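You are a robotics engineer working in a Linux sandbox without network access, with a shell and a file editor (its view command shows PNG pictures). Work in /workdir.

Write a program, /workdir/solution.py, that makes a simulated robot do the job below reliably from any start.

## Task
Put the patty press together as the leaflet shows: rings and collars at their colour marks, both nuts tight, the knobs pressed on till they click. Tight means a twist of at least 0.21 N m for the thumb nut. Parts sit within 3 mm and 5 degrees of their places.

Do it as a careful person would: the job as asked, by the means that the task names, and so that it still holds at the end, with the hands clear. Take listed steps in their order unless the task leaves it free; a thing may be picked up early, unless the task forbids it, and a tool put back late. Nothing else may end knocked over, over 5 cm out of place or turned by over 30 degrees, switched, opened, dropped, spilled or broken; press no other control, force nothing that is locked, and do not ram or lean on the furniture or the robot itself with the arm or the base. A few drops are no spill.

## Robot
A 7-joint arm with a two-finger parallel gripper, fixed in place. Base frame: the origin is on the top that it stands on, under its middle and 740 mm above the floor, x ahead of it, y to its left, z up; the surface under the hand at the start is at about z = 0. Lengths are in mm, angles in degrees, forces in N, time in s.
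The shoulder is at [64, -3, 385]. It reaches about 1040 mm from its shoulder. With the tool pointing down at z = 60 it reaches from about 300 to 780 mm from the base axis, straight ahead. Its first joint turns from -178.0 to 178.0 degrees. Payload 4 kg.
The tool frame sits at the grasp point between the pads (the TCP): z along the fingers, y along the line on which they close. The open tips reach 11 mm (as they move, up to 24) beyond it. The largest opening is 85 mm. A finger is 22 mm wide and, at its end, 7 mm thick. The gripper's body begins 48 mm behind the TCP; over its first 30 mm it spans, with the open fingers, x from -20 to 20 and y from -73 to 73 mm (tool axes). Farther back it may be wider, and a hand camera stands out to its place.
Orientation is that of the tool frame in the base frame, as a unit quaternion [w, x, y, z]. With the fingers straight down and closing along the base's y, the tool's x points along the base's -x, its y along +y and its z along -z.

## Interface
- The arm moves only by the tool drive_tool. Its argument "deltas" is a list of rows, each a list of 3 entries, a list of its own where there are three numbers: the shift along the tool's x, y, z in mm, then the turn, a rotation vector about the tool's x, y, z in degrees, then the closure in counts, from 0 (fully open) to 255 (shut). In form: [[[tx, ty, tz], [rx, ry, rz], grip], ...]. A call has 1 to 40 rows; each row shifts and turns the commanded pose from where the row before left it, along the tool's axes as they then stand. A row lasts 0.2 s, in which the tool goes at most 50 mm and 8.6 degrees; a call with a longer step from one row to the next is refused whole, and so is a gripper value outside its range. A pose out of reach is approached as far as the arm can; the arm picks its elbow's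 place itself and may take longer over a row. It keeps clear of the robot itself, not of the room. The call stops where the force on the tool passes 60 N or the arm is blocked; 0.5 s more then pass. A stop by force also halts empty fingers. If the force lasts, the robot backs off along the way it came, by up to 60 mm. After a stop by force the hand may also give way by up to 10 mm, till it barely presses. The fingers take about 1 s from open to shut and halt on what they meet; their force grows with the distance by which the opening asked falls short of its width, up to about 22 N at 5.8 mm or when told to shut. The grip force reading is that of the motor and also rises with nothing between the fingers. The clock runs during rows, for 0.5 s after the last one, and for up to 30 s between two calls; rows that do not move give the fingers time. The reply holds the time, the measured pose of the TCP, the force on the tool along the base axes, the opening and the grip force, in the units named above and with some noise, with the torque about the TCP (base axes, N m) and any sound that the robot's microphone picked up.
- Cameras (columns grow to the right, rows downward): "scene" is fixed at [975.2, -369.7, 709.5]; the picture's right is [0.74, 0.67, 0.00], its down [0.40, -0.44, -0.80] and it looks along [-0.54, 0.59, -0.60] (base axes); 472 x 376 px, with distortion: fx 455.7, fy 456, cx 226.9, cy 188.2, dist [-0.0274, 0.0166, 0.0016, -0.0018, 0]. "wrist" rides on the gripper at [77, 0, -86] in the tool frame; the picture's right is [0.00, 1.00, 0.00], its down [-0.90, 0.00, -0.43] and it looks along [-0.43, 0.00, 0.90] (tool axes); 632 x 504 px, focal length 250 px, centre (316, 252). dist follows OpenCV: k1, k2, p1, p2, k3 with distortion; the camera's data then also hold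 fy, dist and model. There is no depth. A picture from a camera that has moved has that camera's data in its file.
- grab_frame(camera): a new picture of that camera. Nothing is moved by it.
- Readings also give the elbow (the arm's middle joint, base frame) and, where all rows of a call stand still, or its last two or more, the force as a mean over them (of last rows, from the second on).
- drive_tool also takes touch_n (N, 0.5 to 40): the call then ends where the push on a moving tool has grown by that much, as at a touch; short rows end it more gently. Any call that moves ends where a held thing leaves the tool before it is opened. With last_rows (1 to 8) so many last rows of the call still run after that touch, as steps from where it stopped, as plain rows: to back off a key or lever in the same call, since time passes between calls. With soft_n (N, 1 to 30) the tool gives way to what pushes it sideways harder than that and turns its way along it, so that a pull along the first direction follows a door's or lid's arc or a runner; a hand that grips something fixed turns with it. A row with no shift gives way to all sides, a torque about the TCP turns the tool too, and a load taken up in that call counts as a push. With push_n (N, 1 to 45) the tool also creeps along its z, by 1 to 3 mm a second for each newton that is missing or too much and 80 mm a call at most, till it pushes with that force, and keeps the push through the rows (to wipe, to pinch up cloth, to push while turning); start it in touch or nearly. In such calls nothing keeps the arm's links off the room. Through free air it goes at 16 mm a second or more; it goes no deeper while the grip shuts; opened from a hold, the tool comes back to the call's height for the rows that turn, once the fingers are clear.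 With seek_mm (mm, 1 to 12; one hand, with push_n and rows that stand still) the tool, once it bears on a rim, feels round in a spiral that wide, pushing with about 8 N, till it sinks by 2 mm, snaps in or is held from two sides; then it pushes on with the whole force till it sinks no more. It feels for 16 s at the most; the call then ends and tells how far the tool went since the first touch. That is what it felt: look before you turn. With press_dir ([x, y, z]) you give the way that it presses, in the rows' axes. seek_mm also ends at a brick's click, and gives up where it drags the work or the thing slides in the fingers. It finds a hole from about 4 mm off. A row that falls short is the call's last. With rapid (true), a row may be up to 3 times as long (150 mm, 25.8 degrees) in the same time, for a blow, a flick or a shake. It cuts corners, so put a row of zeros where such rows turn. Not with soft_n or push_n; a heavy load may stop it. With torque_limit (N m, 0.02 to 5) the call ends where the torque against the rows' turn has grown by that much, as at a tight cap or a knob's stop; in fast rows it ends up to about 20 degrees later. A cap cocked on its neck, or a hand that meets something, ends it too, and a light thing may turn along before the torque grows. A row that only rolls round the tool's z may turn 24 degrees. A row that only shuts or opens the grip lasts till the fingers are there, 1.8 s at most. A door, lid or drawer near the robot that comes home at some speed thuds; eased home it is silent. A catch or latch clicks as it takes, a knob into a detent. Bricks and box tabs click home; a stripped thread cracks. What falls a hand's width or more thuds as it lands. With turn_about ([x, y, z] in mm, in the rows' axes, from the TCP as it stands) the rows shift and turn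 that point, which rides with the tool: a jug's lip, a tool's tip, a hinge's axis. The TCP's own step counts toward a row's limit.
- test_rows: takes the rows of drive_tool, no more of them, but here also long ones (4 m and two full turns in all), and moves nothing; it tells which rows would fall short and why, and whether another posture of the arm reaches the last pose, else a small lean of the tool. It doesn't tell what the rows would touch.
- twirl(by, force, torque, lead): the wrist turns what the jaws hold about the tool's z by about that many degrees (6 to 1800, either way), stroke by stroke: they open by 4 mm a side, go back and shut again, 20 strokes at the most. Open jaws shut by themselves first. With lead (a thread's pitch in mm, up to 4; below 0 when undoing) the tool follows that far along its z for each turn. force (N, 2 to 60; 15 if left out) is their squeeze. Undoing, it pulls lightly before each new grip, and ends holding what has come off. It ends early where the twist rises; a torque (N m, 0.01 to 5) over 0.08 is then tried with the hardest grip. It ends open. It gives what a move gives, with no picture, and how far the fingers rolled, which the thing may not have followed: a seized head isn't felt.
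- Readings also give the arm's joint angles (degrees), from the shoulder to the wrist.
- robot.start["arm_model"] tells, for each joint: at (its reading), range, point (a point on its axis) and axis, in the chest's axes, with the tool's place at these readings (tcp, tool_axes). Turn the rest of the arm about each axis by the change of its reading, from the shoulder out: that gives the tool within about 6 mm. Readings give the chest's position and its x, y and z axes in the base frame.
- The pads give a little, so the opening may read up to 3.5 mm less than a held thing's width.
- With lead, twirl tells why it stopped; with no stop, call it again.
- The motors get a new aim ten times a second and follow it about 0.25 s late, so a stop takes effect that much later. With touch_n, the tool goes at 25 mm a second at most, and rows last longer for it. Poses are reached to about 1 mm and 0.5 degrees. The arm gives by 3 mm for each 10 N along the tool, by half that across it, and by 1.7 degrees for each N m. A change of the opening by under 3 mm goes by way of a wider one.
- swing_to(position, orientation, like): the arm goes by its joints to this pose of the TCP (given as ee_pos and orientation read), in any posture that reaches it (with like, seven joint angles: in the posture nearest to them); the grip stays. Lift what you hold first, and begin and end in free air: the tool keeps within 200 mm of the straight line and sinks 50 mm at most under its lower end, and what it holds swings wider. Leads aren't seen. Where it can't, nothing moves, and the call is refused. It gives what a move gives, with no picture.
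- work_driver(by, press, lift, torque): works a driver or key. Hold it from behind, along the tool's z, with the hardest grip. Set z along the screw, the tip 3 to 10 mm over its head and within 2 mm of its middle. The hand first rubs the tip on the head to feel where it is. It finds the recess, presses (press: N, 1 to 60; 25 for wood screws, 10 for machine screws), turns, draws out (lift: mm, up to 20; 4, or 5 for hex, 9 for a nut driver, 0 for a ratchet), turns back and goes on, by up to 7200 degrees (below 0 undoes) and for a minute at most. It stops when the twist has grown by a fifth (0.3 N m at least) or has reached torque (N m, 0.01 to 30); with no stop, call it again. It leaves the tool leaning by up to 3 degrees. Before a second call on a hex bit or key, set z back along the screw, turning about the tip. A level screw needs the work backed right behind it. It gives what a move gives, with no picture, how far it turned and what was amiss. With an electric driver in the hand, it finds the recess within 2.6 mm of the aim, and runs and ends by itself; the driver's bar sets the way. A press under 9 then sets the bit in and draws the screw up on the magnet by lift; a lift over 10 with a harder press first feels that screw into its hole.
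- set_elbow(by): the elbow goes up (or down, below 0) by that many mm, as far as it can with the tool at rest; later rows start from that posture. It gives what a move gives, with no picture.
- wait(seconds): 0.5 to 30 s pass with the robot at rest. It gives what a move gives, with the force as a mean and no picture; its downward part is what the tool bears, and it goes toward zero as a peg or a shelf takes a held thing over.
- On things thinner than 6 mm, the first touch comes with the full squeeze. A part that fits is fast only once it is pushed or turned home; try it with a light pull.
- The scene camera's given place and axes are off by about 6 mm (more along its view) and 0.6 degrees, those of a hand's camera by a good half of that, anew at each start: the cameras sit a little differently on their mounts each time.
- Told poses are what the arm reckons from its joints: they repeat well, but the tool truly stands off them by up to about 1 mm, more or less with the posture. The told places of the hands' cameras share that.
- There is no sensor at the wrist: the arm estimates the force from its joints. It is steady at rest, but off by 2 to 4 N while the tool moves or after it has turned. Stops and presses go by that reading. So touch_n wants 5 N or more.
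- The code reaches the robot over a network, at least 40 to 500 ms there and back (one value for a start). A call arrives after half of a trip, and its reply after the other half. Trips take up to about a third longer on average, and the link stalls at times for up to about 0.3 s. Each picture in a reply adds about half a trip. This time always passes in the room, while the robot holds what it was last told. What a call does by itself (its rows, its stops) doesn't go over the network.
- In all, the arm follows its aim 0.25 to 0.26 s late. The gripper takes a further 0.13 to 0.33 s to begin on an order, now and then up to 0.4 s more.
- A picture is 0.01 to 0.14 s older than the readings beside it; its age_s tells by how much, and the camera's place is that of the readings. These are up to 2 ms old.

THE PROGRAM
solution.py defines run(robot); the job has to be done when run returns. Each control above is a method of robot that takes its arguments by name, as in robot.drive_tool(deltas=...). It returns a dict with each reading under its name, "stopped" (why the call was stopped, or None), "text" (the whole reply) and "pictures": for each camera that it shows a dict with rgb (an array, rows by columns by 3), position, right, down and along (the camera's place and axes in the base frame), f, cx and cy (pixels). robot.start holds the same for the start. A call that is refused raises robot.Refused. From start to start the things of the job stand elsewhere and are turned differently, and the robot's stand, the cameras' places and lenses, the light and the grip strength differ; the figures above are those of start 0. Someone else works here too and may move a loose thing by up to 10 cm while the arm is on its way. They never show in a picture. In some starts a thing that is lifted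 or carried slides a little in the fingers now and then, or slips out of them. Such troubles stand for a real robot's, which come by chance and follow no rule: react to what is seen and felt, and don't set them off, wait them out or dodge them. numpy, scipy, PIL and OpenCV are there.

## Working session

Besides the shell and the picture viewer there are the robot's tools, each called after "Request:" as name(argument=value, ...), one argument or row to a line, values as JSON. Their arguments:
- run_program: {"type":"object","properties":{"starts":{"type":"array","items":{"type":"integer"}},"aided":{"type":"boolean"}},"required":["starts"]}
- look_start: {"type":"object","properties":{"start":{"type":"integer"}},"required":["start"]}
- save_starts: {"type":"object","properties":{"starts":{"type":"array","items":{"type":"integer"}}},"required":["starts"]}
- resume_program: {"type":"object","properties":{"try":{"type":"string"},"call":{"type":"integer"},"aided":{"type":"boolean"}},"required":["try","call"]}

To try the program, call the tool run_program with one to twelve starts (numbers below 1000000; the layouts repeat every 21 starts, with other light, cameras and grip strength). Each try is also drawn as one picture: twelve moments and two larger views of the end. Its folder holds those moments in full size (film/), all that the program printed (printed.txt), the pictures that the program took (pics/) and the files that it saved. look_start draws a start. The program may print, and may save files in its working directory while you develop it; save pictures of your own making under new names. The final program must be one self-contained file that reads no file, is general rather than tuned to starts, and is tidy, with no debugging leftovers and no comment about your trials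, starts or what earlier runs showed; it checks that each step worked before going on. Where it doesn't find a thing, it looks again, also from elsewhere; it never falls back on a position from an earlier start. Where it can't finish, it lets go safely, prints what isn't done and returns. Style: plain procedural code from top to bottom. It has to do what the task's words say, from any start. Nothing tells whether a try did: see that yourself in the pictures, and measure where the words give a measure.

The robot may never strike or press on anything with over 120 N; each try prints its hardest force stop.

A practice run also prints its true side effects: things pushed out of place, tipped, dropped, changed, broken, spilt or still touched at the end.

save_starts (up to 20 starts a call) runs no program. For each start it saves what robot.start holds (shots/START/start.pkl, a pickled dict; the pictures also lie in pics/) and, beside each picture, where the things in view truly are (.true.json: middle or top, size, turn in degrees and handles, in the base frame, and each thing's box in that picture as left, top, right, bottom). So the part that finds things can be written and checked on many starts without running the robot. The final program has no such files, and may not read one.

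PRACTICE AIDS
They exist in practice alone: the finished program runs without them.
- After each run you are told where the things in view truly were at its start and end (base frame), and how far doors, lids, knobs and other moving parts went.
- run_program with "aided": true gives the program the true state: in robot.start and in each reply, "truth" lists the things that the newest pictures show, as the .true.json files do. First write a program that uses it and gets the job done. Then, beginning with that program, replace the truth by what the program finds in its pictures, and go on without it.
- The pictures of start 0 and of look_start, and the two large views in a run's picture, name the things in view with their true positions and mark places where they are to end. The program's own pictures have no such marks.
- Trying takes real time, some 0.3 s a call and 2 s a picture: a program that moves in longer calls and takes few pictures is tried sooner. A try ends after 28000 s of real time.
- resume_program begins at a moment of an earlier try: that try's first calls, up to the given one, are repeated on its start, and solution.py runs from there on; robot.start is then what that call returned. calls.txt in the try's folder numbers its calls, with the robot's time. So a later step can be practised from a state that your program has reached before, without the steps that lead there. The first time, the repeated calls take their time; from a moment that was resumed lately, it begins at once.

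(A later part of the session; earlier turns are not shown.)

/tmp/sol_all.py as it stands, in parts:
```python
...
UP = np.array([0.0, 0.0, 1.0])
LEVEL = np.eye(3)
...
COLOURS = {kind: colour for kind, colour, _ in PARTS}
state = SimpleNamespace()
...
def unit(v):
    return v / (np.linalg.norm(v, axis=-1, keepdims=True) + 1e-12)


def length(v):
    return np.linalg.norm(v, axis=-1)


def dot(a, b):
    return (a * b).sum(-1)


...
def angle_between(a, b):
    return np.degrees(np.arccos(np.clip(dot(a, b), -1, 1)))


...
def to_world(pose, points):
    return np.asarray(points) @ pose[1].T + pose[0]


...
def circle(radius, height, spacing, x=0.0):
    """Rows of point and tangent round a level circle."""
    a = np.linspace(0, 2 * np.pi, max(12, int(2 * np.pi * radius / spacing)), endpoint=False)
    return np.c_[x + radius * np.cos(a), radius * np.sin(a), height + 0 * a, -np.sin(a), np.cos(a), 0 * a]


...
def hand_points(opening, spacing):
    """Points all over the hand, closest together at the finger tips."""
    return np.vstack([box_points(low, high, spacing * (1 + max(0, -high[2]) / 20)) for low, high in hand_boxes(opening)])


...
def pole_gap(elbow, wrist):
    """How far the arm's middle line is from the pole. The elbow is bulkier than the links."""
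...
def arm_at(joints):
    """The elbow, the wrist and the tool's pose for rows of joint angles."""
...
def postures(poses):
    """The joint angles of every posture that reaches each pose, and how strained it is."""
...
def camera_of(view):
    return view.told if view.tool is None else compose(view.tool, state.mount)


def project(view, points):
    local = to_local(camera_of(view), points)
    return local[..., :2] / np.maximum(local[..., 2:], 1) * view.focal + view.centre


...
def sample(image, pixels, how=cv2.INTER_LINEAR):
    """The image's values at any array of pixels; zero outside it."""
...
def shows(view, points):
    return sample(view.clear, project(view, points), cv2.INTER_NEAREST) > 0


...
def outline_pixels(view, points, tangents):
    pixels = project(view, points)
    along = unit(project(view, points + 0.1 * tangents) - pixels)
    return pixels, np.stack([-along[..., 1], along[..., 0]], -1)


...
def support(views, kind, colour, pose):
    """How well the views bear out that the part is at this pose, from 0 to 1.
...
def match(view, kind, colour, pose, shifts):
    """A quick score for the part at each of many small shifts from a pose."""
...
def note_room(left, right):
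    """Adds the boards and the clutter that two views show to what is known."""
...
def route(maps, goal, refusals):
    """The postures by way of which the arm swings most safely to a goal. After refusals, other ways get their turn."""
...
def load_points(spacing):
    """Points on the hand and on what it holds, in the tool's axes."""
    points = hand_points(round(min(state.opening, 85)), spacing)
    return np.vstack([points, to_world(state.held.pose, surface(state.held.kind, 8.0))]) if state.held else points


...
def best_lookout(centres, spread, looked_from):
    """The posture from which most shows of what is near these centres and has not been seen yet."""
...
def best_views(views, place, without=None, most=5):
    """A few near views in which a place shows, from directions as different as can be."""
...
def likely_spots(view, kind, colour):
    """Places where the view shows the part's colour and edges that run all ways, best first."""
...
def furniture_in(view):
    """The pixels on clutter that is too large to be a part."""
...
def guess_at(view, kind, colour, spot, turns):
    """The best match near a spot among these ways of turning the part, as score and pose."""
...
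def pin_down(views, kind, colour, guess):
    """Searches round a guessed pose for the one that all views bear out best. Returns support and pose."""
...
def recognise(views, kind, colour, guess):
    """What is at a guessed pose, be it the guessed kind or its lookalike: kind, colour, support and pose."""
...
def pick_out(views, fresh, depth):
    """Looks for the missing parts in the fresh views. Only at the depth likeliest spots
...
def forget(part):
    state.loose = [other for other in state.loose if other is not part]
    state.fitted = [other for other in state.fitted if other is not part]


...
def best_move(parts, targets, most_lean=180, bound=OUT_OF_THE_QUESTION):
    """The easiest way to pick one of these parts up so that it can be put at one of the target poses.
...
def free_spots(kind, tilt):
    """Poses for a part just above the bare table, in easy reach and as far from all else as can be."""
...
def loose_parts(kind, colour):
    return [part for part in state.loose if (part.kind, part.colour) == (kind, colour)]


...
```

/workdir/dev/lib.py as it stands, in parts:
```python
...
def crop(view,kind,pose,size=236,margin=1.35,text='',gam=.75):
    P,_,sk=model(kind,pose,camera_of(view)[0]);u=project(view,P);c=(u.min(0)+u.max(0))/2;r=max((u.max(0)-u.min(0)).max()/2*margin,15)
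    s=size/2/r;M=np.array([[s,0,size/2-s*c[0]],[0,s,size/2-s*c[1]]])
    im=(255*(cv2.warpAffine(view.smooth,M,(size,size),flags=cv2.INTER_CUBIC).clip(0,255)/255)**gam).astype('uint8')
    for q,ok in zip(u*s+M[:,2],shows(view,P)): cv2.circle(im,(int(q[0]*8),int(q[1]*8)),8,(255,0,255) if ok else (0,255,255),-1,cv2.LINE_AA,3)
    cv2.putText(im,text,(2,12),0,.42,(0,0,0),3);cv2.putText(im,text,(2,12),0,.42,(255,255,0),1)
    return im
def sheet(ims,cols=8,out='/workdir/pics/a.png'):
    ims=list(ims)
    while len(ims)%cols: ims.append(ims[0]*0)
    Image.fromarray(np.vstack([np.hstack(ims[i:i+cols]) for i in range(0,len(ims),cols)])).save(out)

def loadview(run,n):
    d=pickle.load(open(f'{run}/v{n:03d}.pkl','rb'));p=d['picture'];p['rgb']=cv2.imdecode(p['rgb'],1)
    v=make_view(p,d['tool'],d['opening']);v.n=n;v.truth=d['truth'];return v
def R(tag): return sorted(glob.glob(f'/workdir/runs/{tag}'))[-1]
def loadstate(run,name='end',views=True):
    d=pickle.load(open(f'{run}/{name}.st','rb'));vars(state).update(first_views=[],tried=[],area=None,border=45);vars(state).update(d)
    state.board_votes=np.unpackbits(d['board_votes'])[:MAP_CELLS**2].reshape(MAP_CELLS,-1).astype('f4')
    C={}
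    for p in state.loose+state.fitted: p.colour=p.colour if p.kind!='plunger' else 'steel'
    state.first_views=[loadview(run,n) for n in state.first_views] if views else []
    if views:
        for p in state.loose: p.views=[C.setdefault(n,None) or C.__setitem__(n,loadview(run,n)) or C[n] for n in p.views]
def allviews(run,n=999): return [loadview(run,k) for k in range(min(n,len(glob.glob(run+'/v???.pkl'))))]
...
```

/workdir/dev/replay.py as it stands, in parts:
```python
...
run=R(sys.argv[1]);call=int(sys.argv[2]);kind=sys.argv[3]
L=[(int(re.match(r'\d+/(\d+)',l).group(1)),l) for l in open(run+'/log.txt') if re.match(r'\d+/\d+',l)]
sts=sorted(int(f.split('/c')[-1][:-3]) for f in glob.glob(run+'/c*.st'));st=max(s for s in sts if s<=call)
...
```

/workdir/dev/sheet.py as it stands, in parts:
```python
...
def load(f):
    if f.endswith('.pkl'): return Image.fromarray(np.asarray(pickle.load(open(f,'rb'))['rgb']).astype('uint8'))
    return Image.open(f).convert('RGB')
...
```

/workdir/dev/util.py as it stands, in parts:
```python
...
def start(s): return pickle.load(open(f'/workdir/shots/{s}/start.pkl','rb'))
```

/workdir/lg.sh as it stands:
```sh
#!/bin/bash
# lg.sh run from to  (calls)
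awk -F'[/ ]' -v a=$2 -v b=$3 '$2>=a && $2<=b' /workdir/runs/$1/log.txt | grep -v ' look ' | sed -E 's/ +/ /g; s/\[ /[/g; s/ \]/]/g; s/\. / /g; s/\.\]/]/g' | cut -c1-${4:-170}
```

```bash
cd /workdir/dev && cat > t20.py <<'E'
from lib import *
import tracemalloc,resource
loadstate(R('021_start121'),'c157',False);print('rss',resource.getrusage(0).ru_maxrss//1024)
tracemalloc.start()
def T(name,f):
    tracemalloc.reset_peak();t=time.time();a=tracemalloc.get_traced_memory()[0];r=f();c,p=tracemalloc.get_traced_memory();print(name,(p-a)>>20,(c-a)>>20,f'{time.time()-t:.1f}s');return r
j=T('lookout',lambda:best_lookout([state.base[0]],60,[state.tool]*15))
m=T('maps',height_maps)
T('route',lambda:route(m,j,1));print(len(load_points(12.)),len(hand_points(58,4.)))
p=loose_parts('plunger','steel')[0]
T('move',lambda:best_move([p],free_spots('plunger',60)))
V=T('view',lambda:[loadview(R('021_start121'),n) for n in (67,68)])
T('room',lambda:note_room(*V))
forget(p);T('pick',lambda:pick_out(V,V,20))
print('rss',resource.getrusage(0).ru_maxrss//1024)
E
OMP_NUM_THREADS=1 python t20.py; cd ..; ./lg.sh 021_start130 296 336 | grep -v 'w 69\|w 70' | head -40
```

```text
rss 83
lookout 110 1 0.6s
maps 17 11 0.0s
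route 65 0 0.2s
256 1430
move 40 1 2.0s
view 32 17 0.1s
room 41 0 0.4s
pick 16 2 10.0s
rss 199
651/296 drive [487.1 357 57.8] F [-3.4 1.9 -2.1] w 40.8 j [33 146] 
651/297 sight True nut [487.7 357 8] t0.0 s0.65 d [0.3 0.5 0]
654/298 drive [487.3 357.3 46.1] F [1.5 -3.7 1.7] w 40.8 j [33 146] stopped in row 6: the force on the tool changed by as much as was aske 
654/298 !! pickfail nut
656/299 drive [487.4 357 167.3] F [2.1 -0.2 -0.3] w 40.8 j [31 148] 
659/303 searched [] collar [420.9 208.1 -0] t0.0 s0.68 nut [487.6 356.8 8] t0.0 s0.68
659/303 !! search0
659/303 pick nut [487.6 356.8 8] t0.0 s0.68 cost 1 lean 0 w 29.3 to [328.4 369.4 89.6] 0.0
662/305 sight True nut [487.9 356.7 8] t0.0 s0.72 d [0.3 -0.1 0]
665/306 drive [487.9 355.9 57.5] F [0.7 -1.3 1.7] w 40.8 j [33 147] 
665/307 sight True nut [487.5 356.8 8] t0.0 s0.61 d [-0.4 0.1 -0]
668/308 drive [488.4 357.1 45.9] F [0.1 -0.4 2.9] w 40.8 j [33 146] stopped in row 6: the force on the tool changed by as much as was aske 
668/308 !! pickfail nut
670/309 drive [487.2 356.9 166.5] F [-0.3 0.7 -0.6] w 40.8 j [32 148] 
674/313 searched [] collar [420.9 208.1 -0] t0.0 s0.68 nut [487.4 356.5 8] t0.0 s0.66
674/313 !! search0
674/313 pick nut [487.4 356.5 8] t0.0 s0.66 cost 4 lean 0 w 29.3 to [328.4 369.4 89.6] 0.0
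685/315 sight True nut [487.3 356.3 8] t0.0 s0.71 d [-0.1 -0.2 0]
688/316 drive [487.4 355.9 58.6] F [-0.4 0.5 -1.2] w 40.8 j [40 -22] 
688/317 sight True nut [487.5 356.3 8] t0.0 s0.64 d [0.2 -0 -0]
691/318 drive [487.6 356.8 45.8] F [0.2 -1.4 0.6] w 40.8 j [40 -22] stopped in row 6: the force on the tool changed by as much as was aske 
691/318 !! pickfail nut
693/319 drive [487.2 356.9 167.2] F [1 -1 -3.8] w 40.8 j [40 -23] 
696/323 searched [] collar [420.9 208.1 -0] t0.0 s0.68 nut [487.5 356.4 8] t0.0 s0.66
696/323 !! search0
696/323 pick nut [487.5 356.4 8] t0.0 s0.66 cost 2 lean 0 w 29.3 to [328.4 369.4 89.6] 0.0
700/325 sight True nut [487.5 356.4 8] t0.0 s0.71 d [0 0 0]
702/326 drive [488 356.9 57.8] F [1.4 -1.3 -1.7] w 40.8 j [40 -30] 
702/327 sight True nut [488 356.4 8] t0.0 s0.59 d [0.4 -0 -0]
705/328 drive [487.7 356.9 46] F [-1.2 -0.1 5.4] w 40.8 j [40 -31] stopped in row 6: the force on the tool changed by as much as was aske 
705/328 !! pickfail nut
707/329 drive [488.2 356.4 166.4] F [-3.1 -1.6 0] w 40.8 j [40 -31] 
711/333 searched [] collar [420.9 208.1 -0] t0.0 s0.68 nut [487.6 356.3 8] t0.0 s0.66
711/333 !! search0
711/333 pick nut [487.6 356.3 8] t0.0 s0.66 cost 4 lean 0 w 29.3 to [328.4 369.4 89.6] 0.0
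720/335 sight True nut [487.5 356.5 8] t0.0 s0.68 d [-0.1 0.2 -0]
722/336 drive [487.7 356.3 56.9] F [-1.1 1.8 2.5] w 40.8 j [40 -146] 
```

```bash
cd /workdir/dev && cat > at.py <<'E'
# at.py RUN:CALL ... : the wrist views taken at or just before these calls
from lib import *
import re
ims=[]
for a in sys.argv[1:]:
    r,c=a.split(':');r=R(r);n=[int(l.split()[-1]) for l in open(r+'/log.txt') if ' look ' in l and int(re.match(r'\d+/(\d+)',l).group(1))<=int(c)][-1]
    im=(255*(cv2.imdecode(pickle.load(open(f'{r}/v{n:03d}.pkl','rb'))['picture']['rgb'],1)/255)**.8).astype('uint8')[20:420,116:516].copy();cv2.putText(im,f'{a} v{n}',(2,14),0,.5,(255,255,0),1);ims.append(im)
sheet(ims,min(len(ims),4))
E
python at.py 021_start130:297 021_start130:246 021_start115:328 021_start111:227 021_start137:55 021_start121:117 021_start107:126 021_start105:50; cd ..; for a in "130 243 247" "115 325 329" "111 224 228" "137 52 56" "121 114 118" "107 110 134"; do set -- $a; ./lg.sh 021_start$1 $2 $3 150; echo; done
```

```text
503/243 base True d [-0 -0.2] -0.05
503/243 fitted True bridge [0 -0.2 72] t0.0 s0.39
503/243 == PUT nut black -120 cpu 80
503/243 pick nut [480.5 275.2 8] t0.0 s0.61 cost 2 lean 0 w 29.3 to [332.8 130.1 89.6] 0.0
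506/244 swing [480 275 175] [34 41 2 93 -2 46 -139] dq 2 w 43.6
506/245 sight True nut [480.6 274.8 8] t0.0 s0.70 d [0.1 -0.3 -0]
509/246 drive [480.6 275.7 57.9] F [0.2 1.7 -0.8] w 40.8 j [34 -139] 
509/247 sight False nut [480.1 274.7 8] t0.0 s0.05 d [-0.5 -0.1 0]
509/247 !! pickfail nut

658/325 base True d [-0.4 -0.2] 0.09
658/325 fitted True nut [120.3 -0.1 82] t0.0 s0.57
658/325 == PUT collar red -68 cpu 63
658/325 pick collar [577.3 205 8.5] t9.7 s0.81 cost 6 lean 0 w 22 to [277.9 378.4 82] 0.0
661/326 swing [529 336 160] [21 53 -28 76 26 57 89] dq 0 w 44.9
663/327 swing [576 209 175] [27 48 -1 78 12 57 67] dq 1 w 44.9
663/328 sight False collar [576.6 207 8] t0.0 s0.83 d [-0.7 2 -0.5]
663/328 !! pickfail collar
663/328 pick collar [576.6 207 8] t0.0 s0.83 cost 5 lean 0 w 22 to [277.9 378.4 82] 0.0
665/329 swing [577 207 174] [21 47 -1 80 1 53 60] dq 0 w 44.9

459/224 base True d [-0.1 0.2] -0.13
459/224 fitted True sleeve [119 0.6 14] t0.0 s0.62
459/224 == PUT bridge black 0 cpu 71
459/224 pick bridge [673.6 325.2 18.9] t0.0 s0.69 cost 11 lean 0 w 32 to [257.4 280.6 72] 0.0
465/225 swing [674 325 169] [28 67 2 35 -2 78 -117] dq 1 w 32.8
465/226 sight True bridge [674.2 326.2 18.3] t0.0 s0.62 d [0.6 0.9 -0.5]
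468/227 drive [674.4 326.8 61.9] F [0.1 0.8 -0.3] w 43.6 j [28 -117] 
468/228 sight False bridge [674.4 326.2 18.3] t0.0 s0.36 d [0.2 0 -0.1]
468/228 !! pickfail bridge

135/52 swing [264 295 169] [25 38 -42 118 37 41 -114] dq 1 w 58.0
138/53 swing [236 217 170] [7 40 -63 134 59 42 -105] dq 5 w 58.0
138/54 sight True disc [236.2 216.8 0] t0.0 s0.72 d [0.6 -0.4 0]
141/55 drive [236.1 216.9 43] F [-0.4 0.9 -0.6] w 58.0 j [21 -140] 
141/56 sight False disc [236.7 216.6 0] t0.0 s0.05 d [0.5 -0.2 0]
141/56 !! pickfail disc

296/114 base True d [-0.1 -0.3] 0.03
296/114 fitted True ring [-67.6 -0.1 14] t0.0 s0.68
296/114 == PUT ring yellow 0 cpu 92
296/114 pick ring [-84.2 425 8] t0.0 s0.69 cost 6 lean 0 w 56 to [220 373.6 14] 0.0
300/115 swing [-85 425 181] [81 44 -43 102 38 50 -121] dq 1 w 68.0
300/116 sight True ring [-84.6 425 8] t0.0 s0.75 d [-0.4 -0.1 0]
304/117 drive [-85.1 424.1 69.8] F [0.2 1 -0.3] w 68.0 j [87 -126] 
304/118 sight False ring [-84.5 425.6 8] t0.0 s0.00 d [0.1 0.7 -0]
304/118 !! pickfail ring

298/110 drive [531.8 -29.2 50.2] F [-0.8 -2 5.2] w 45.4 j [-21 -135] 
299/111 drive [530.8 -28.6 50.3] F [-0.8 -0.2 1.2] w 45.4 j [-21 -135] stopped in row 4: the force on the tool changed by as much as was aske 
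300/112 drive [531.1 -28.1 59.2] F [0.5 -0.6 -1.7] w 45.4 j [-21 -134] 
300/113 base True d [-0.4 -0.1] -0.03
300/113 held True disc [8.1 0.1 26.6] t156.0 s0.81 was 0.81 d [-0.1 -0 0]
302/114 drive [532.3 -31.3 52.9] F [-0.4 -0.5 -2.1] w 45.4 j [-21 -134] 
303/115 drive [532.8 -31.3 50.5] F [-0.3 -0.1 0.3] w 45.4 j [-21 -135] stopped in row 5: the force on the tool changed by as much as was aske 
321/116 drive [533.2 -31.7 50.4] F [1 2.4 4.6] w 45.4 j [-21 -135] 
321/117 drive [531 -33.3 50.4] F [0.3 0.5 -0.4] w 45.4 j [-21 -135] 
323/118 drive [530.7 -33.4 50.4] F [-0.2 -0.7 0.8] w 45.4 j [-21 -135] stopped in row 3: the force on the tool changed by as much as was aske 
324/119 drive [531.5 -33 59.7] F [0.6 0.7 0.4] w 45.4 j [-21 -133] 
324/120 base True d [-0.3 -0] 0.06
324/120 held True disc [8.2 0.1 26.6] t156.0 s0.58 was 0.81 d [0 0 0]
325/121 drive [533.7 -32.4 54] F [-0.1 -0.2 0.8] w 45.4 j [-20 -134] 
327/122 drive [534.2 -32.8 50.5] F [-0.1 0 0.5] w 45.4 j [-21 -134] stopped in row 5: the force on the tool changed by as much as was aske 
344/123 drive [535.6 -38.5 50.3] F [4.5 3 5.9] w 45.4 j [-21 -135] 
345/124 drive [532.8 -38.3 50.3] F [2.7 2.2 1.3] w 45.4 j [-21 -135] 
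346/125 drive [532.1 -38 50.5] F [-0.8 0.4 0.7] w 45.4 j [-21 -136] stopped in row 3: the force on the tool changed by as much as was aske 
347/126 drive [531.8 -38.3 59.6] F [-0.8 -2.8 -2.9] w 45.4 j [-21 -135] 
347/126 !! insertfail
347/126 foot [535.3 -39.3 32] 0.4
349/127 drive [532.2 -39.5 173] F [-0.9 -2 -0.4] w 45.4 j [-18 -102] 
349/127 REFUSED swing_to it found no way there; nothing moved {'position': [410.081949006993, -113.41219277368158, 172.6548763753117], 'orientation': 
352/128 swing [562 -44 178] [-23 35 -10 118 -63 13 -70] dq 1 w 45.4
355/129 swing [410 -114 172] [-34 37 1 110 -27 50 -34] dq 1 w 45.4
355/130 held True disc [8.1 0.3 26.6] t156.0 s0.58 was 0.58 d [-0.1 0.2 0]
357/131 drive [410.3 -113.1 44.9] F [0.9 1.3 2.6] w 45.4 j [-37 -25] 
360/132 drive [410.6 -114 29.2] F [-0.9 0.5 -1.2] w 45.4 j [-38 -24] stopped in row 11: the force on the tool changed by as much as was ask 
362/133 drive [410.1 -113.3 29.2] F [-0.6 0.5 -1.4] w 57.9 j [-37 -24] 
362/133 !! setdown True
363/134 drive [409.4 -113.3 167.2] F [-0.5 0.7 -3] w 57.9 j [-34 -33] 
```

View /workdir/pics/a.png

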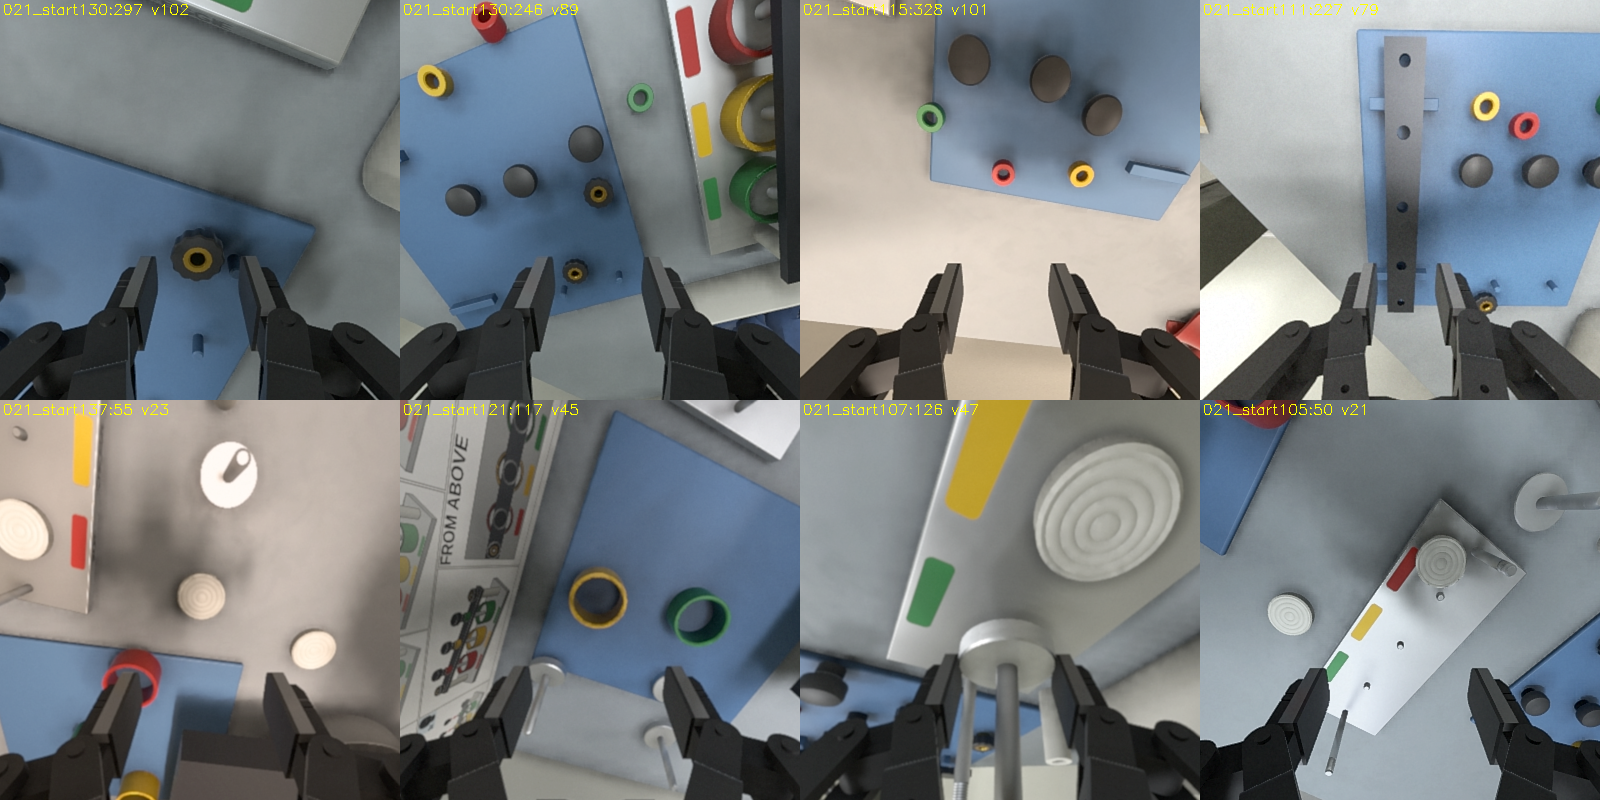

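```bash
cd /workdir; ./lg.sh 021_start144 438 455 250 | awk '!/REFUSED/ || n++<2' | cut -c1-330; grep -c REFUSED runs/021*/log.txt | tr '\n' ' '; echo; ./lg.sh 021_start105 60 94 150;  ./lg.sh 021_start105 132 140 150
```

```text
973/438 drive [335.3 354.9 167.2] F [1 1.2 -0.8] w 42.0 j [53 -105] 
973/439 base True d [0.2 0] -0.02
973/439 fitted True knob [-0.7 -1 98] t0.0 s0.62
973/439 == PUT knob black 68 cpu 82
973/439 pick knob [506.1 297.2 8.2] t67.1 s0.65 cost 60 lean 55 w 30.5 to [370 220 3] 0.0
983/440 swing [484 289 180] [49 37 31 115 105 -30 29] dq 2 w 42.0
983/441 sight True knob [504.8 297.3 8.9] t67.7 s0.65 d [-1.3 0.2 0.7]
985/442 drive [481.4 274 73.2] F [1.9 2.2 2.3] w 42.0 j [44 66] 
985/443 sight True knob [505 297.6 8.8] t66.6 s0.66 d [0.3 0.3 -0.1]
989/444 drive [483.4 289.8 36.1] F [0.8 -1.3 1.8] w 42.0 j [45 66] 
991/445 drive [483.5 289.7 36] F [1.7 -1 0.7] w 30.5 j [45 66] 
994/447 drive [483.9 289 178.2] F [0.8 -0.8 -1.2] w 30.5 j [48 27] 
994/447 REFUSED swing_to it found no way there; nothing moved {'position': [667.3558938747085, 300.5731765544666, 285.87862299001597], 'orientation': [0.12158898337373122, 0.5247728811075265, 0.792190265126736, 0.28681723486338867], 'like': [12.53318
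994/447 REFUSED swing_to it found no way there; nothing moved {'position': [512.0680228166646, 220.89022180575915, 193.89404953291637], 'orientation': [0.007867867633493064, 0.10586642851903305, 0.9896000779895715, -0.09706740758133173], 'like': [24.
994/447 !! travelfail
994/447 !! setdown False
994/447 !! travelfail
994/447 !! setdown False
1013/448 swing [583 276 206] [42 37 20 112 82 -11 53] dq 2 w 30.5
1020/449 swing [615 252 214] [34 37 10 108 61 1 73] dq 6 w 30.5
1024/450 swing [371 220 185] [14 36 -19 107 2 48 133] dq 2 w 30.5
1024/451 held True knob [-14.1 -0 32] t126.6 s0.60 was 0.60 d [-0.1 0 0]
1027/452 drive [371.3 219.1 58.2] F [0.9 -1 -1.1] w 30.5 j [17 133] 
1030/453 drive [370.8 219.4 40.6] F [-0.6 -0.9 1.4] w 30.5 j [18 133] stopped in row 12: the force on the tool changed by as much as was ask 
1031/454 drive [370.8 219.4 40.5] F [0 -0.4 0.3] w 42.0 j [18 133] 
1031/454 !! setdown True
1033/455 drive [370.4 219.5 170.2] F [-1.1 -0.1 -1.3] w 42.0 j [15 133] 
runs/021_start105/log.txt:1 runs/021_start107/log.txt:1 runs/021_start111/log.txt:2 runs/021_start115/log.txt:2 runs/021_start120/log.txt:2 runs/021_start121/log.txt:0 runs/021_start122/log.txt:0 runs/021_start125/log.txt:0 runs/021_start129/log.txt:10 runs/021_start130/log.txt:0 runs/021_start137/log.txt:11 runs/021_start144/log.txt:44 
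159/60 held True disc [1.7 0.4 25.8] t173.0 s0.71 was 0.71 d [-0 -0 -0]
159/60 base True d [0 0] 0.02
161/61 drive [353 233.3 55.8] F [-1.9 -0.4 1.7] w 45.9 j [31 -58] 
161/62 base True d [-0.6 -0] -0.04
161/62 held True disc [1.7 0.5 25.8] t173.0 s0.71 was 0.71 d [0.1 0.1 0]
162/63 drive [351.9 233.9 51.8] F [-1 0.5 1.1] w 45.9 j [31 -58] 
164/64 drive [353.9 233.7 46.1] F [0.6 -1.3 -0.5] w 45.9 j [30 -58] stopped in row 7: the force on the tool changed by as much as was aske 
177/65 drive [357.7 225.9 44.5] F [3.4 3.9 6.2] w 45.9 j [29 -56] 
178/66 drive [355 224.2 44.8] F [1.3 0.9 1.6] w 45.9 j [29 -56] 
180/67 drive [354.7 224.3 44.8] F [0.7 0 0.7] w 45.9 j [29 -56] stopped in row 3: the force on the tool changed by as much as was aske 
181/68 drive [354.1 224.1 56] F [0.5 -1.2 -1.4] w 45.9 j [30 -56] 
181/69 base True d [-0.2 -0] -0.07
181/69 held True disc [-3.8 0.4 26.6] t173.0 s0.50 was 0.71 d [-5.5 -0 0.9]
181/69 !! slid disc [-5.5 -0 0.9]
182/70 drive [356.5 229.3 51.8] F [-0.4 -1.6 1.6] w 45.9 j [30 -57] 
184/71 drive [356.7 229.8 44.5] F [-0.9 0.1 0.7] w 45.9 j [30 -57] stopped in row 6: the force on the tool changed by as much as was aske 
199/72 drive [366.1 230.1 43.3] F [0.8 -1.2 5.8] w 45.9 j [30 -56] 
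200/73 drive [364.2 229.4 43.6] F [0.8 -0.5 -0.2] w 45.9 j [30 -55] 
202/74 drive [364.3 229.6 43.6] F [0.3 -0.3 1.2] w 45.9 j [30 -55] stopped in row 3: the force on the tool changed by as much as was aske 
203/75 drive [363.7 229.6 55.8] F [0.8 1.1 -0.6] w 45.9 j [30 -56] 
203/76 base True d [0 -0.3] -0.18
203/76 held True disc [-3.9 0.4 25.6] t173.0 s0.49 was 0.50 d [-0.2 -0.1 -1]
203/76 !! slid disc [-0.2 -0.1 -1]
205/77 drive [354.5 228.1 50.2] F [3.2 0 0.2] w 45.9 j [30 -56] 
207/78 drive [354.6 229.8 43.8] F [-1.9 -0.5 0.1] w 45.9 j [29 -55] stopped in row 7: the force on the tool changed by as much as was aske 
216/79 drive [366.6 226.9 42.7] F [-3.1 -1.3 5.3] w 45.9 j [29 -55] 
217/80 drive [364.4 227.8 43.5] F [-2.6 -1.2 -0.9] w 45.9 j [29 -55] 
218/81 drive [365.3 228.1 43.1] F [-1.2 0 0.5] w 45.9 j [29 -55] stopped in row 4: the force on the tool changed by as much as was aske 
219/82 drive [364.9 227.5 55] F [-1.5 -0.3 -1.7] w 45.9 j [30 -55] 
219/82 !! insertfail
219/82 foot [359.5 232 30.1] 0.1
221/83 drive [366.1 228.6 170.5] F [-0.1 1.3 -0.5] w 45.9 j [34 -60] 
225/84 swing [235 255 170] [54 28 -1 124 -1 35 -8] dq 0 w 45.9
225/85 held True disc [-4.6 0.3 25.6] t173.0 s0.49 was 0.49 d [-0.7 -0.1 0]
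227/86 drive [235.1 255.4 42.5] F [1 1.7 0.4] w 45.9 j [53 -8] 
231/87 drive [234.2 254.5 23.8] F [0.9 -0.4 1.2] w 45.9 j [53 -8] stopped in row 13: the force on the tool changed by as much as was ask 
232/88 drive [234.7 255.5 23.9] F [0.2 -1.3 0.3] w 58.0 j [53 -8] 
232/88 !! setdown True
234/89 drive [235 255.7 166.4] F [1.1 0.1 -1.5] w 58.0 j [54 -8] 
235/90 drive [235.1 255.5 166] F [0.7 -0.2 -1.1] w 70.0 j [53 -8] 
237/92 drive [263.3 227 165.8] F [1.3 0.7 0.5] w 70.0 j [47 -3] 
237/93 searched [] disc [329.2 258.1 8] t0.0 s0.62 disc [234.6 253.6 0] t0.0 s0.69
237/93 !! search0
237/93 pick disc [234.6 253.6 0] t0.0 s0.69 cost 9 lean 0 w 46 to [351.4 233.5 14] 0.0
246/94 swing [234 254 170] [13 42 -61 129 58 44 -79] dq 4 w 70.0
320/132 drive [356.2 167 165.2] F [1.5 1.1 -0.7] w 58.5 j [31 -77] 
320/133 base True d [0.4 -0.9] -0.10
320/133 fitted True disc [-0.3 0.1 14] t0.0 s0.79
320/133 == PUT disc pale 68 cpu 75
320/133 !! nomove
335/134 swing [318 170 210] [19 28 -1 117 -16 52 -61] dq 1 w 58.5
337/135 drive [317.8 169.6 210.4] F [1.2 -1.5 2.5] w 70.3 j [19 -61] 
338/137 drive [286.8 144.5 217.6] F [2 0.9 0.9] w 70.3 j [17 -58] 
338/138 searched [] plunger [-166.3 358.4 -0] t0.0 s0.67 disc [319.9 267.3 14] t0.0 s0.81
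338/138 !! search0
338/138 pick disc [319.9 267.3 14] t0.0 s0.81 cost 11 lean 0 w 46 to [359.4 97.9 14] 0.0
342/139 swing [315 268 169] [46 30 0 119 0 31 -56] dq 0 w 70.3
342/140 sight True disc [320.4 267.5 14] t0.0 s0.83 d [0.5 0.2 -0]
```

```bash
cd /workdir/dev; cat > t21.py <<'E'
from lib import *
import re
for tag in ('021_start144','021_start137','021_start129'):
    r=R(tag);loadstate(r,'end',False);L=open(r+'/log.txt').read().split('\n');ax=None;J=None;k=0
    for l in L:
        if ' look ' in l: ax=pickle.load(open(f'{r}/v{int(l.split()[-1]):03d}.pkl','rb'))['tool'][1]
        B=[b for b in re.findall(r'\[([-\d. ]*)\]',l)]
        if '   drive' in l or '   twirl' in l:
            p=np.array(B[0].split(),float);j=np.array(B[2].split(),float);P=postures((p,ax))[0]
            J=P[(length(P[:,[0,6]]-j)+(0 if J is None else .05*length(P-J))).argmin()]
        ref='REFUSED' in l
        if ref or '   swing' in l:
            G=np.array(eval(l[l.index('{'):])['like']) if ref else np.array(B[1].split(),float)
            if J is not None:
                Q=J+(G-J)*np.linspace(0,1,30)[:,None];e,w,(pl,A)=arm_at(Q);d=unit(pl[-1]-pl[0]);off=pl-pl[0];dev=length(off-dot(off,d)[:,None]*d).max();sink=min(pl[0,2],pl[-1,2])-pl[:,2].min()
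                tilt=angle_between(A[:,:,2],-UP)
                if ref: k+=1
                if ref and (k<5 or k%4==0) or not ref and k: print('REF' if ref else 'ok ',l.split()[0],J.round().astype(int),G.round().astype(int),f'dev {dev:.0f} sink {sink:.0f} pole {pole_gap(e,w).min():.0f} tilt {tilt[0]:.0f} {tilt.max():.0f} {tilt[-1]:.0f}')
                if not ref: k=0
            if not ref: J=G;ax=arm_at(G[None])[2][1][0]
E
python t21.py | sed -E 's/ +/ /g'
```

```text
REF 242/113 [ 73 30 -27 130 -86 -15 8] [ 48 36 0 102 -10 44 -67] dev 92 sink 0 pole 132 tilt 23 29 7
REF 242/113 [ 73 30 -27 130 -86 -15 8] [ 65 31 -14 120 -55 11 -24] dev 18 sink 0 pole 132 tilt 23 29 28
REF 242/113 [ 73 30 -27 130 -86 -15 8] [ 64 33 -10 118 -53 11 -22] dev 23 sink 0 pole 132 tilt 23 28 26
REF 242/113 [ 73 30 -27 130 -86 -15 8] [ 59 33 -8 112 -39 23 -40] dev 47 sink 0 pole 132 tilt 23 29 25
ok 247/114 [ 73 30 -27 130 -86 -15 8] [ 67 32 -15 121 -58 6 -20] dev 13 sink 0 pole 132 tilt 23 28 28
REF 994/447 [ 51 39 33 114 106 -32 28] [ 13 37 -18 91 16 17 76] dev 31 sink 0 pole 191 tilt 23 43 36
REF 994/447 [ 51 39 33 114 106 -32 28] [ 25 44 -12 85 20 60 122] dev 147 sink 0 pole 191 tilt 23 39 11
REF 994/447 [ 51 39 33 114 106 -32 28] [ 31 20 -7 117 60 46 131] dev 85 sink 0 pole 191 tilt 23 40 39
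REF 994/447 [ 51 39 33 114 106 -32 28] [ 18 38 -9 109 25 62 58] dev 160 sink 5 pole 191 tilt 23 33 30
REF 994/447 [ 51 39 33 114 106 -32 28] [ 22 37 -12 96 16 57 98] dev 163 sink 0 pole 191 tilt 23 37 10
REF 994/447 [ 51 39 33 114 106 -32 28] [ 24 39 -26 95 29 48 87] dev 122 sink 0 pole 191 tilt 23 36 7
REF 994/447 [ 51 39 33 114 106 -32 28] [ 24 35 -9 92 28 47 115] dev 96 sink 0 pole 191 tilt 23 40 18
REF 994/447 [ 51 39 33 114 106 -32 28] [ 38 39 -4 88 23 52 112] dev 91 sink 0 pole 191 tilt 23 41 15
REF 994/447 [ 51 39 33 114 106 -32 28] [ 19 36 -9 111 23 58 100] dev 154 sink 2 pole 191 tilt 23 33 26
ok 1013/448 [ 51 39 33 114 106 -32 28] [ 42 37 20 112 82 -11 53] dev 10 sink 0 pole 191 tilt 23 34 34
REF 1013/448 [ 42 37 20 112 82 -11 53] [ 16 35 -17 108 0 48 134] dev 84 sink 19 pole 198 tilt 34 34 13
REF 1013/448 [ 42 37 20 112 82 -11 53] [ 28 35 -7 110 34 29 107] dev 32 sink 0 pole 198 tilt 34 34 16
REF 1013/448 [ 42 37 20 112 82 -11 53] [ 28 38 8 112 51 12 83] dev 20 sink 0 pole 198 tilt 34 34 27
REF 1013/448 [ 42 37 20 112 82 -11 53] [ 24 37 -4 106 29 29 106] dev 48 sink 0 pole 198 tilt 34 34 16
REF 1013/448 [ 42 37 20 112 82 -11 53] [ 25 36 -8 91 28 23 107] dev 25 sink 0 pole 198 tilt 34 40 33
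ok 1020/449 [ 42 37 20 112 82 -11 53] [ 34 37 10 108 61 1 73] dev 4 sink 0 pole 198 tilt 34 36 36
REF 1062/469 [ 53 38 -2 108 -89 -5 17] [ 35 52 0 74 -18 73 -35] dev 42 sink 1 pole 189 tilt 34 37 25
REF 1062/469 [ 53 38 -2 108 -89 -5 17] [ 41 46 1 91 -48 43 -23] dev 45 sink 0 pole 189 tilt 34 36 32
REF 1062/469 [ 53 38 -2 108 -89 -5 17] [ 41 47 -2 84 -42 45 -16] dev 37 sink 0 pole 189 tilt 34 38 31
REF 1062/469 [ 53 38 -2 108 -89 -5 17] [ 41 45 2 94 -60 27 -9] dev 22 sink 0 pole 189 tilt 34 36 34
ok 1067/470 [ 53 38 -2 108 -89 -5 17] [ 45 40 -1 104 -63 21 8] dev 14 sink 0 pole 189 tilt 34 34 32
REF 356/174 [ 77 39 -70 119 -136 -49 9] [ 67 40 -44 138 -76 11 -25] dev 75 sink 2 pole 116 tilt 7 38 38
REF 356/174 [ 77 39 -70 119 -136 -49 9] [ 62 29 -43 133 -62 11 -74] dev 58 sink 5 pole 116 tilt 7 35 35
REF 356/174 [ 77 39 -70 119 -136 -49 9] [ 54 34 -46 127 -73 6 -59] dev 43 sink 5 pole 116 tilt 7 39 39
REF 356/174 [ 77 39 -70 119 -136 -49 9] [ 68 34 -51 132 -64 13 -49] dev 88 sink 3 pole 116 tilt 7 42 42
ok 366/175 [ 77 39 -70 119 -136 -49 9] [ 53 33 -20 128 -54 -34 -16] dev 95 sink 23 pole 116 tilt 7 43 43
REF 366/175 [ 53 33 -20 128 -54 -34 -16] [ 48 32 0 100 -9 48 -92] dev 33 sink 10 pole 189 tilt 43 43 7
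ok 371/176 [ 53 33 -20 128 -54 -34 -16] [ 49 30 -7 112 -34 7 -54] dev 16 sink 0 pole 189 tilt 43 43 33
REF 408/194 [ 74 33 -57 118 -131 -39 -5] [ 39 8 -7 141 -70 12 -95] dev 112 sink 0 pole 128 tilt 13 31 30
REF 408/194 [ 74 33 -57 118 -131 -39 -5] [ 34 28 -31 138 -56 18 -68] dev 108 sink 0 pole 128 tilt 13 30 30
ok 414/195 [ 74 33 -57 118 -131 -39 -5] [ 55 28 -11 115 -120 -16 -60] dev 64 sink 12 pole 128 tilt 13 30 30
REF 414/195 [ 55 28 -11 115 -120 -16 -60] [ 32 39 0 91 -28 56 -65] dev 101 sink 0 pole 180 tilt 30 44 23
ok 418/196 [ 55 28 -11 115 -120 -16 -60] [ 46 32 -11 108 -98 3 -57] dev 2 sink 0 pole 180 tilt 30 42 42
REF 418/196 [ 46 32 -11 108 -98 3 -57] [ 32 39 0 91 -28 56 -65] dev 13 sink 0 pole 195 tilt 42 45 23
REF 418/196 [ 46 32 -11 108 -98 3 -57] [ 33 39 0 102 -54 34 -42] dev 22 sink 0 pole 195 tilt 42 42 32
ok 421/197 [ 46 32 -11 108 -98 3 -57] [ 34 31 -14 98 -85 14 -42] dev 7 sink 0 pole 195 tilt 42 54 54
REF 245/104 [ 83 47 -58 111 -128 -53 2] [ 48 38 -33 138 -80 8 137] dev 78 sink 9 pole 130 tilt 0 28 28
ok 251/105 [ 83 47 -58 111 -128 -53 2] [ 81 35 -31 131 -89 -13 64] dev 32 sink 0 pole 121 tilt 0 18 18
REF 251/105 [ 81 35 -31 131 -89 -13 64] [ 46 41 0 95 0 44 125] dev 139 sink 0 pole 121 tilt 18 29 0
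REF 251/105 [ 81 35 -31 131 -89 -13 64] [ 64 32 -19 118 -34 31 91] dev 55 sink 0 pole 121 tilt 18 31 28
REF 251/105 [ 81 35 -31 131 -89 -13 64] [ 61 39 -24 122 -43 18 87] dev 32 sink 0 pole 121 tilt 18 28 28
REF 251/105 [ 81 35 -31 131 -89 -13 64] [ 62 41 -22 117 -46 20 106] dev 35 sink 0 pole 121 tilt 18 30 30
REF 251/105 [ 81 35 -31 131 -89 -13 64] [ 64 37 -20 122 -52 9 95] dev 23 sink 0 pole 121 tilt 18 25 25
ok 256/106 [ 81 35 -31 131 -89 -13 64] [ 66 37 -23 125 -60 11 73] dev 16 sink 0 pole 121 tilt 18 27 27
REF 948/455 [ 29 36 -17 121 -90 -28 -126] [ 47 40 0 96 1 43 -48] dev 88 sink 3 pole 195 tilt 29 33 1
ok 950/456 [ 29 36 -17 121 -90 -28 -126] [ 35 38 -11 112 -60 -4 -97] dev 14 sink 0 pole 200 tilt 29 33 33
```

```bash
cd /workdir/dev; cat > probe.py <<'E'
# probe.py RUN STATE kind x y nviews : how a part near x y is recognised from the first n views
from lib import *
r=R(sys.argv[1]);loadstate(r,sys.argv[2],False);kind=sys.argv[3];c=np.array([float(sys.argv[4]),float(sys.argv[5]),15]);ims=[]
for p in state.loose:
    if length((p.pose[0]-c)[:2])<30: print('was',p.kind,p.pose[0],p.score,p.views);forget(p)
for n in sys.argv[6:]:
    V=allviews(r,int(n))[1:];W=best_views(V,c);col=COLOURS[kind]
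    print(n,[(w.n,round(length(camera_of(w)[0]-c))) for w in W])
    for v in W[:2]:
        S=likely_spots(v,kind,col);k=[i for i,x in enumerate(S) if length((x-c)[:2])<25]
        sc,g=guess_at(v,kind,col,c,[LEVEL]);x=pin_down(W,kind,col,g);y=recognise(W,kind,col,g)
        print(' ',v.n,'rank',k,f'guess {sc:.2f} pin {x[0]:.2f} nocolour {support(W,kind,None,x[1]):.2f}',x[1][0],angle_between(x[1][1][:,2],UP).round(),'->',y[0],round(y[2],2),'furn',np.mean([sample(furniture_in(w),project(w,c)) for w in W]))
    ims+=[crop(w,kind,x[1],text=str(w.n)) for w in W];ims+=[ims[0]*0]*(-len(ims)%5)
sheet(ims,5)
E
python probe.py 021_start107 c58 plunger 215 380 9 29; cp ../pics/a.png /tmp/a1.png; python probe.py 021_start129 c61 nut 576 481 29; python -c "
from PIL import Image;import numpy as np
Image.fromarray(np.vstack([np.array(Image.open(f)) for f in ('/tmp/a1.png','../pics/a.png')])).save('../pics/a.png')"
```

```text
was disc [231.19 367.56   8.39] 0.6828824135277376 [20, 15, 19, 12, 16]
9 []
29 [(4, 306), (17, 395), (27, 339), (1, 394), (3, 333)]
  4 rank [6, 22, 31, 39, 42] guess 0.25 pin 0.53 nocolour 0.53 [576.09 474.96   4.78] 38.0 -> nut 0.53 furn 0.0
  17 rank [7, 26, 27, 32, 63] guess 0.28 pin 0.53 nocolour 0.53 [576.15 475.     4.69] 38.0 -> nut 0.53 furn 0.0Traceback (most recent call last):
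  File "/workdir/dev/probe.py", line 13, in <module>
    ims+=[crop(w,kind,x[1],text=str(w.n)) for w in W];ims+=[ims[0]*0]*(-len(ims)%5)
                                                            ~~~^^^
IndexError: list index out of range
Traceback (most recent call last):
  File "<string>", line 3, in <module>
    Image.fromarray(np.vstack([np.array(Image.open(f)) for f in ('/tmp/a1.png','../pics/a.png')])).save('../pics/a.png')
                    ~~~~~~~~~^^^^^^^^^^^^^^^^^^^^^^^^^^^^^^^^^^^^^^^^^^^^^^^^^^^^^^^^^^^^^^^^^^^^
ValueError: all the input array dimensions except for the concatenation axis must match exactly, but along dimension 1, the array at index 0 has size 1600 and the array at index 1 has size 1180
```

View /workdir/pics/a.png

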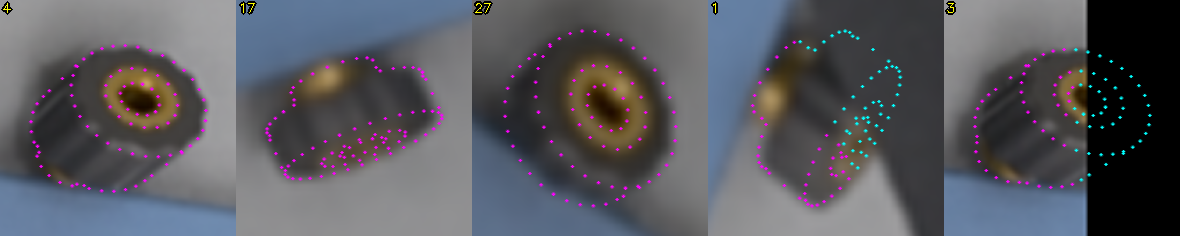

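```bash
cd /workdir/dev; python probe.py 021_start107 c58 plunger 231 368 13 21 29
```

```text
was disc [231.19 367.56   8.39] 0.6828824135277376 [20, 15, 19, 12, 16]
13 [(12, 402)]
  12 rank [35, 40] guess 0.18 pin 0.32 nocolour 0.32 [229.41 371.67   6.71] 14.0 -> disc 0.42 furn 0.0
21 [(20, 306), (15, 351), (19, 312), (12, 402), (16, 340)]
  20 rank [1, 7] guess 0.29 pin 0.28 nocolour 0.28 [227.45 371.95   8.  ] 0.0 -> disc 0.68 furn 0.0
  15 rank [0, 20] guess 0.33 pin 0.30 nocolour 0.30 [231.31 368.11   8.22] 20.0 -> disc 0.68 furn 0.0
29 [(20, 306), (15, 351), (19, 312), (12, 402), (16, 340)]
  20 rank [1, 7] guess 0.29 pin 0.28 nocolour 0.28 [227.45 371.95   8.  ] 0.0 -> disc 0.68 furn 0.0
  15 rank [0, 20] guess 0.33 pin 0.30 nocolour 0.30 [231.31 368.11   8.22] 20.0 -> disc 0.68 furn 0.0
```

View /workdir/pics/a.png

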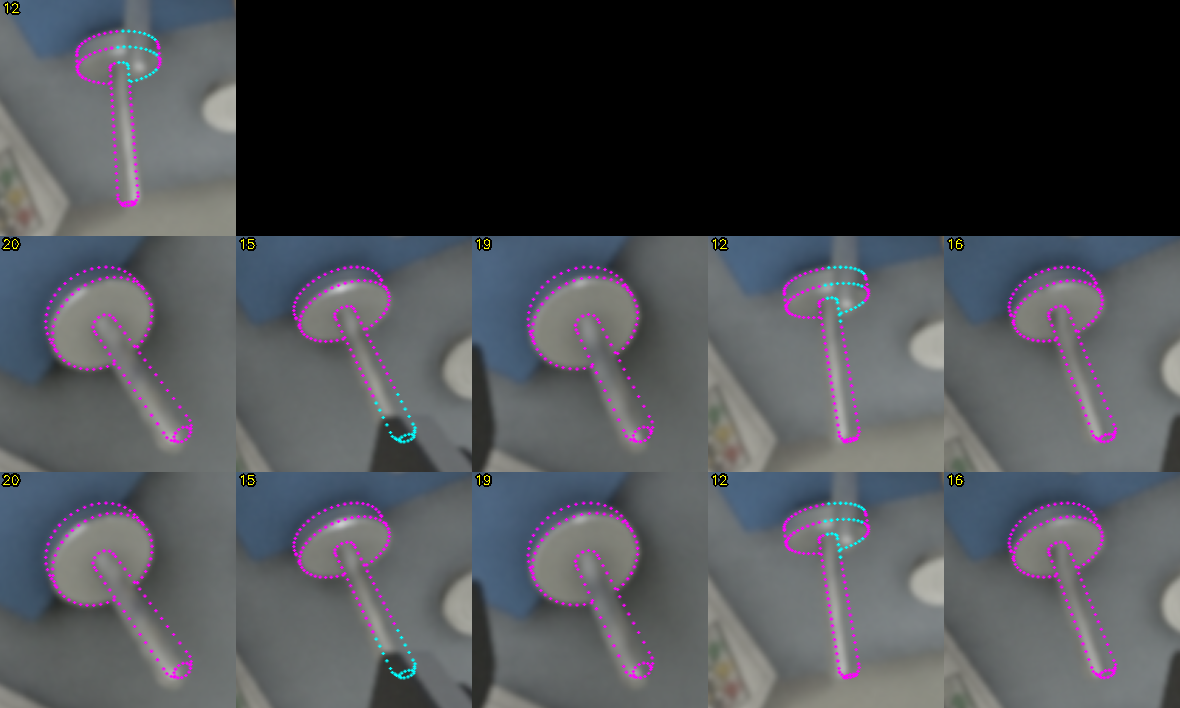

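```bash
cd /workdir/dev; cat > t22.py <<'E'
from lib import *
def grooves(view,pose):
    rows=np.vstack([circle(r,10.5,1.5) for r in range(8,19,1)]);P=to_world(pose,rows[:,:3]);k=shows(view,P)
    px,n=outline_pixels(view,P,rows[:,3:]@pose[1].T);w=np.c_[n[:,0]**2-n[:,1]**2,2*n[:,0]*n[:,1]]
    return (dot(sample(view.field,px),w)*k).mean()
for r in sorted(glob.glob('/workdir/runs/0[12][801]_start1??')):
    sts=sorted(int(f.split('/c')[-1][:-3]) for f in glob.glob(r+'/c*.st'));loadstate(r,f'c{sts[0]}',False);o={}
    for p in state.loose:
        if p.kind in('disc','plunger'):
            g=[grooves(loadview(r,n),p.pose) for n in p.views];o.setdefault(p.kind[0],[]).append(f'{100*np.mean(g):.0f}')
    print(r[-12:],*[k+' '+' '.join(v) for k,v in o.items()],sep=' | ')
E
python t22.py
```

```text
018_start105 | d 45 26 11 | p -1 -5 1
018_start106 | d 40 38 24 | p -1 7 -0
018_start108 | p -2 -6 -2 | d 27 37 25
018_start109 | p -4 1 3 | d 20 12 16
018_start110 | p -7 1 -7 | d 30 12 26
018_start111 | d 30 17 6 | p -2 -3 -4
018_start112 | d 21 21 9 | p -3 4 -11
018_start113 | p -2 -2 -0 | d 14 0 -3
018_start114 | p -2 -5 -4 | d 3 2 -0
018_start116 | p -2 0 2 | d 12 2 17
018_start117 | p -3 -2 3 | d 32 29 22
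018_start123 | p -0 -4 -3 | d 6 1 7
020_start114 | p -6 -4 -4 | d 2 4 2
020_start117 | p -5 -2 -4 | d 26 25 21
020_start118 | p -1 -3 0 | d 38 4 17
020_start124 | p -2 -7 -3 | d 29 28 16
021_start105 | d 43 36 21 | p 0 -2 3
021_start107 | p -1 -7 | d 32 22 2
021_start111 | d 17 16 6 | p -1 -3 9
021_start115 | p -3 -7 -5 | d 7 3 37
021_start120 | p -1 2 -1 | d 23 14 14
021_start121 | d 26 25 31 | p -9 0 6
021_start122 | p -0 -5 8 | d 27 0 15
021_start125 | d 35 41 45 | p -3 1 -1
021_start129 | p -1 -5 -5 | d 42 36 16
021_start130 | p -3 -1 3 | d 37 14 14
021_start137 | p -0 -4 5 | d 6 10 32
021_start144 | p -3 0 -6 | d 38 28 30
```

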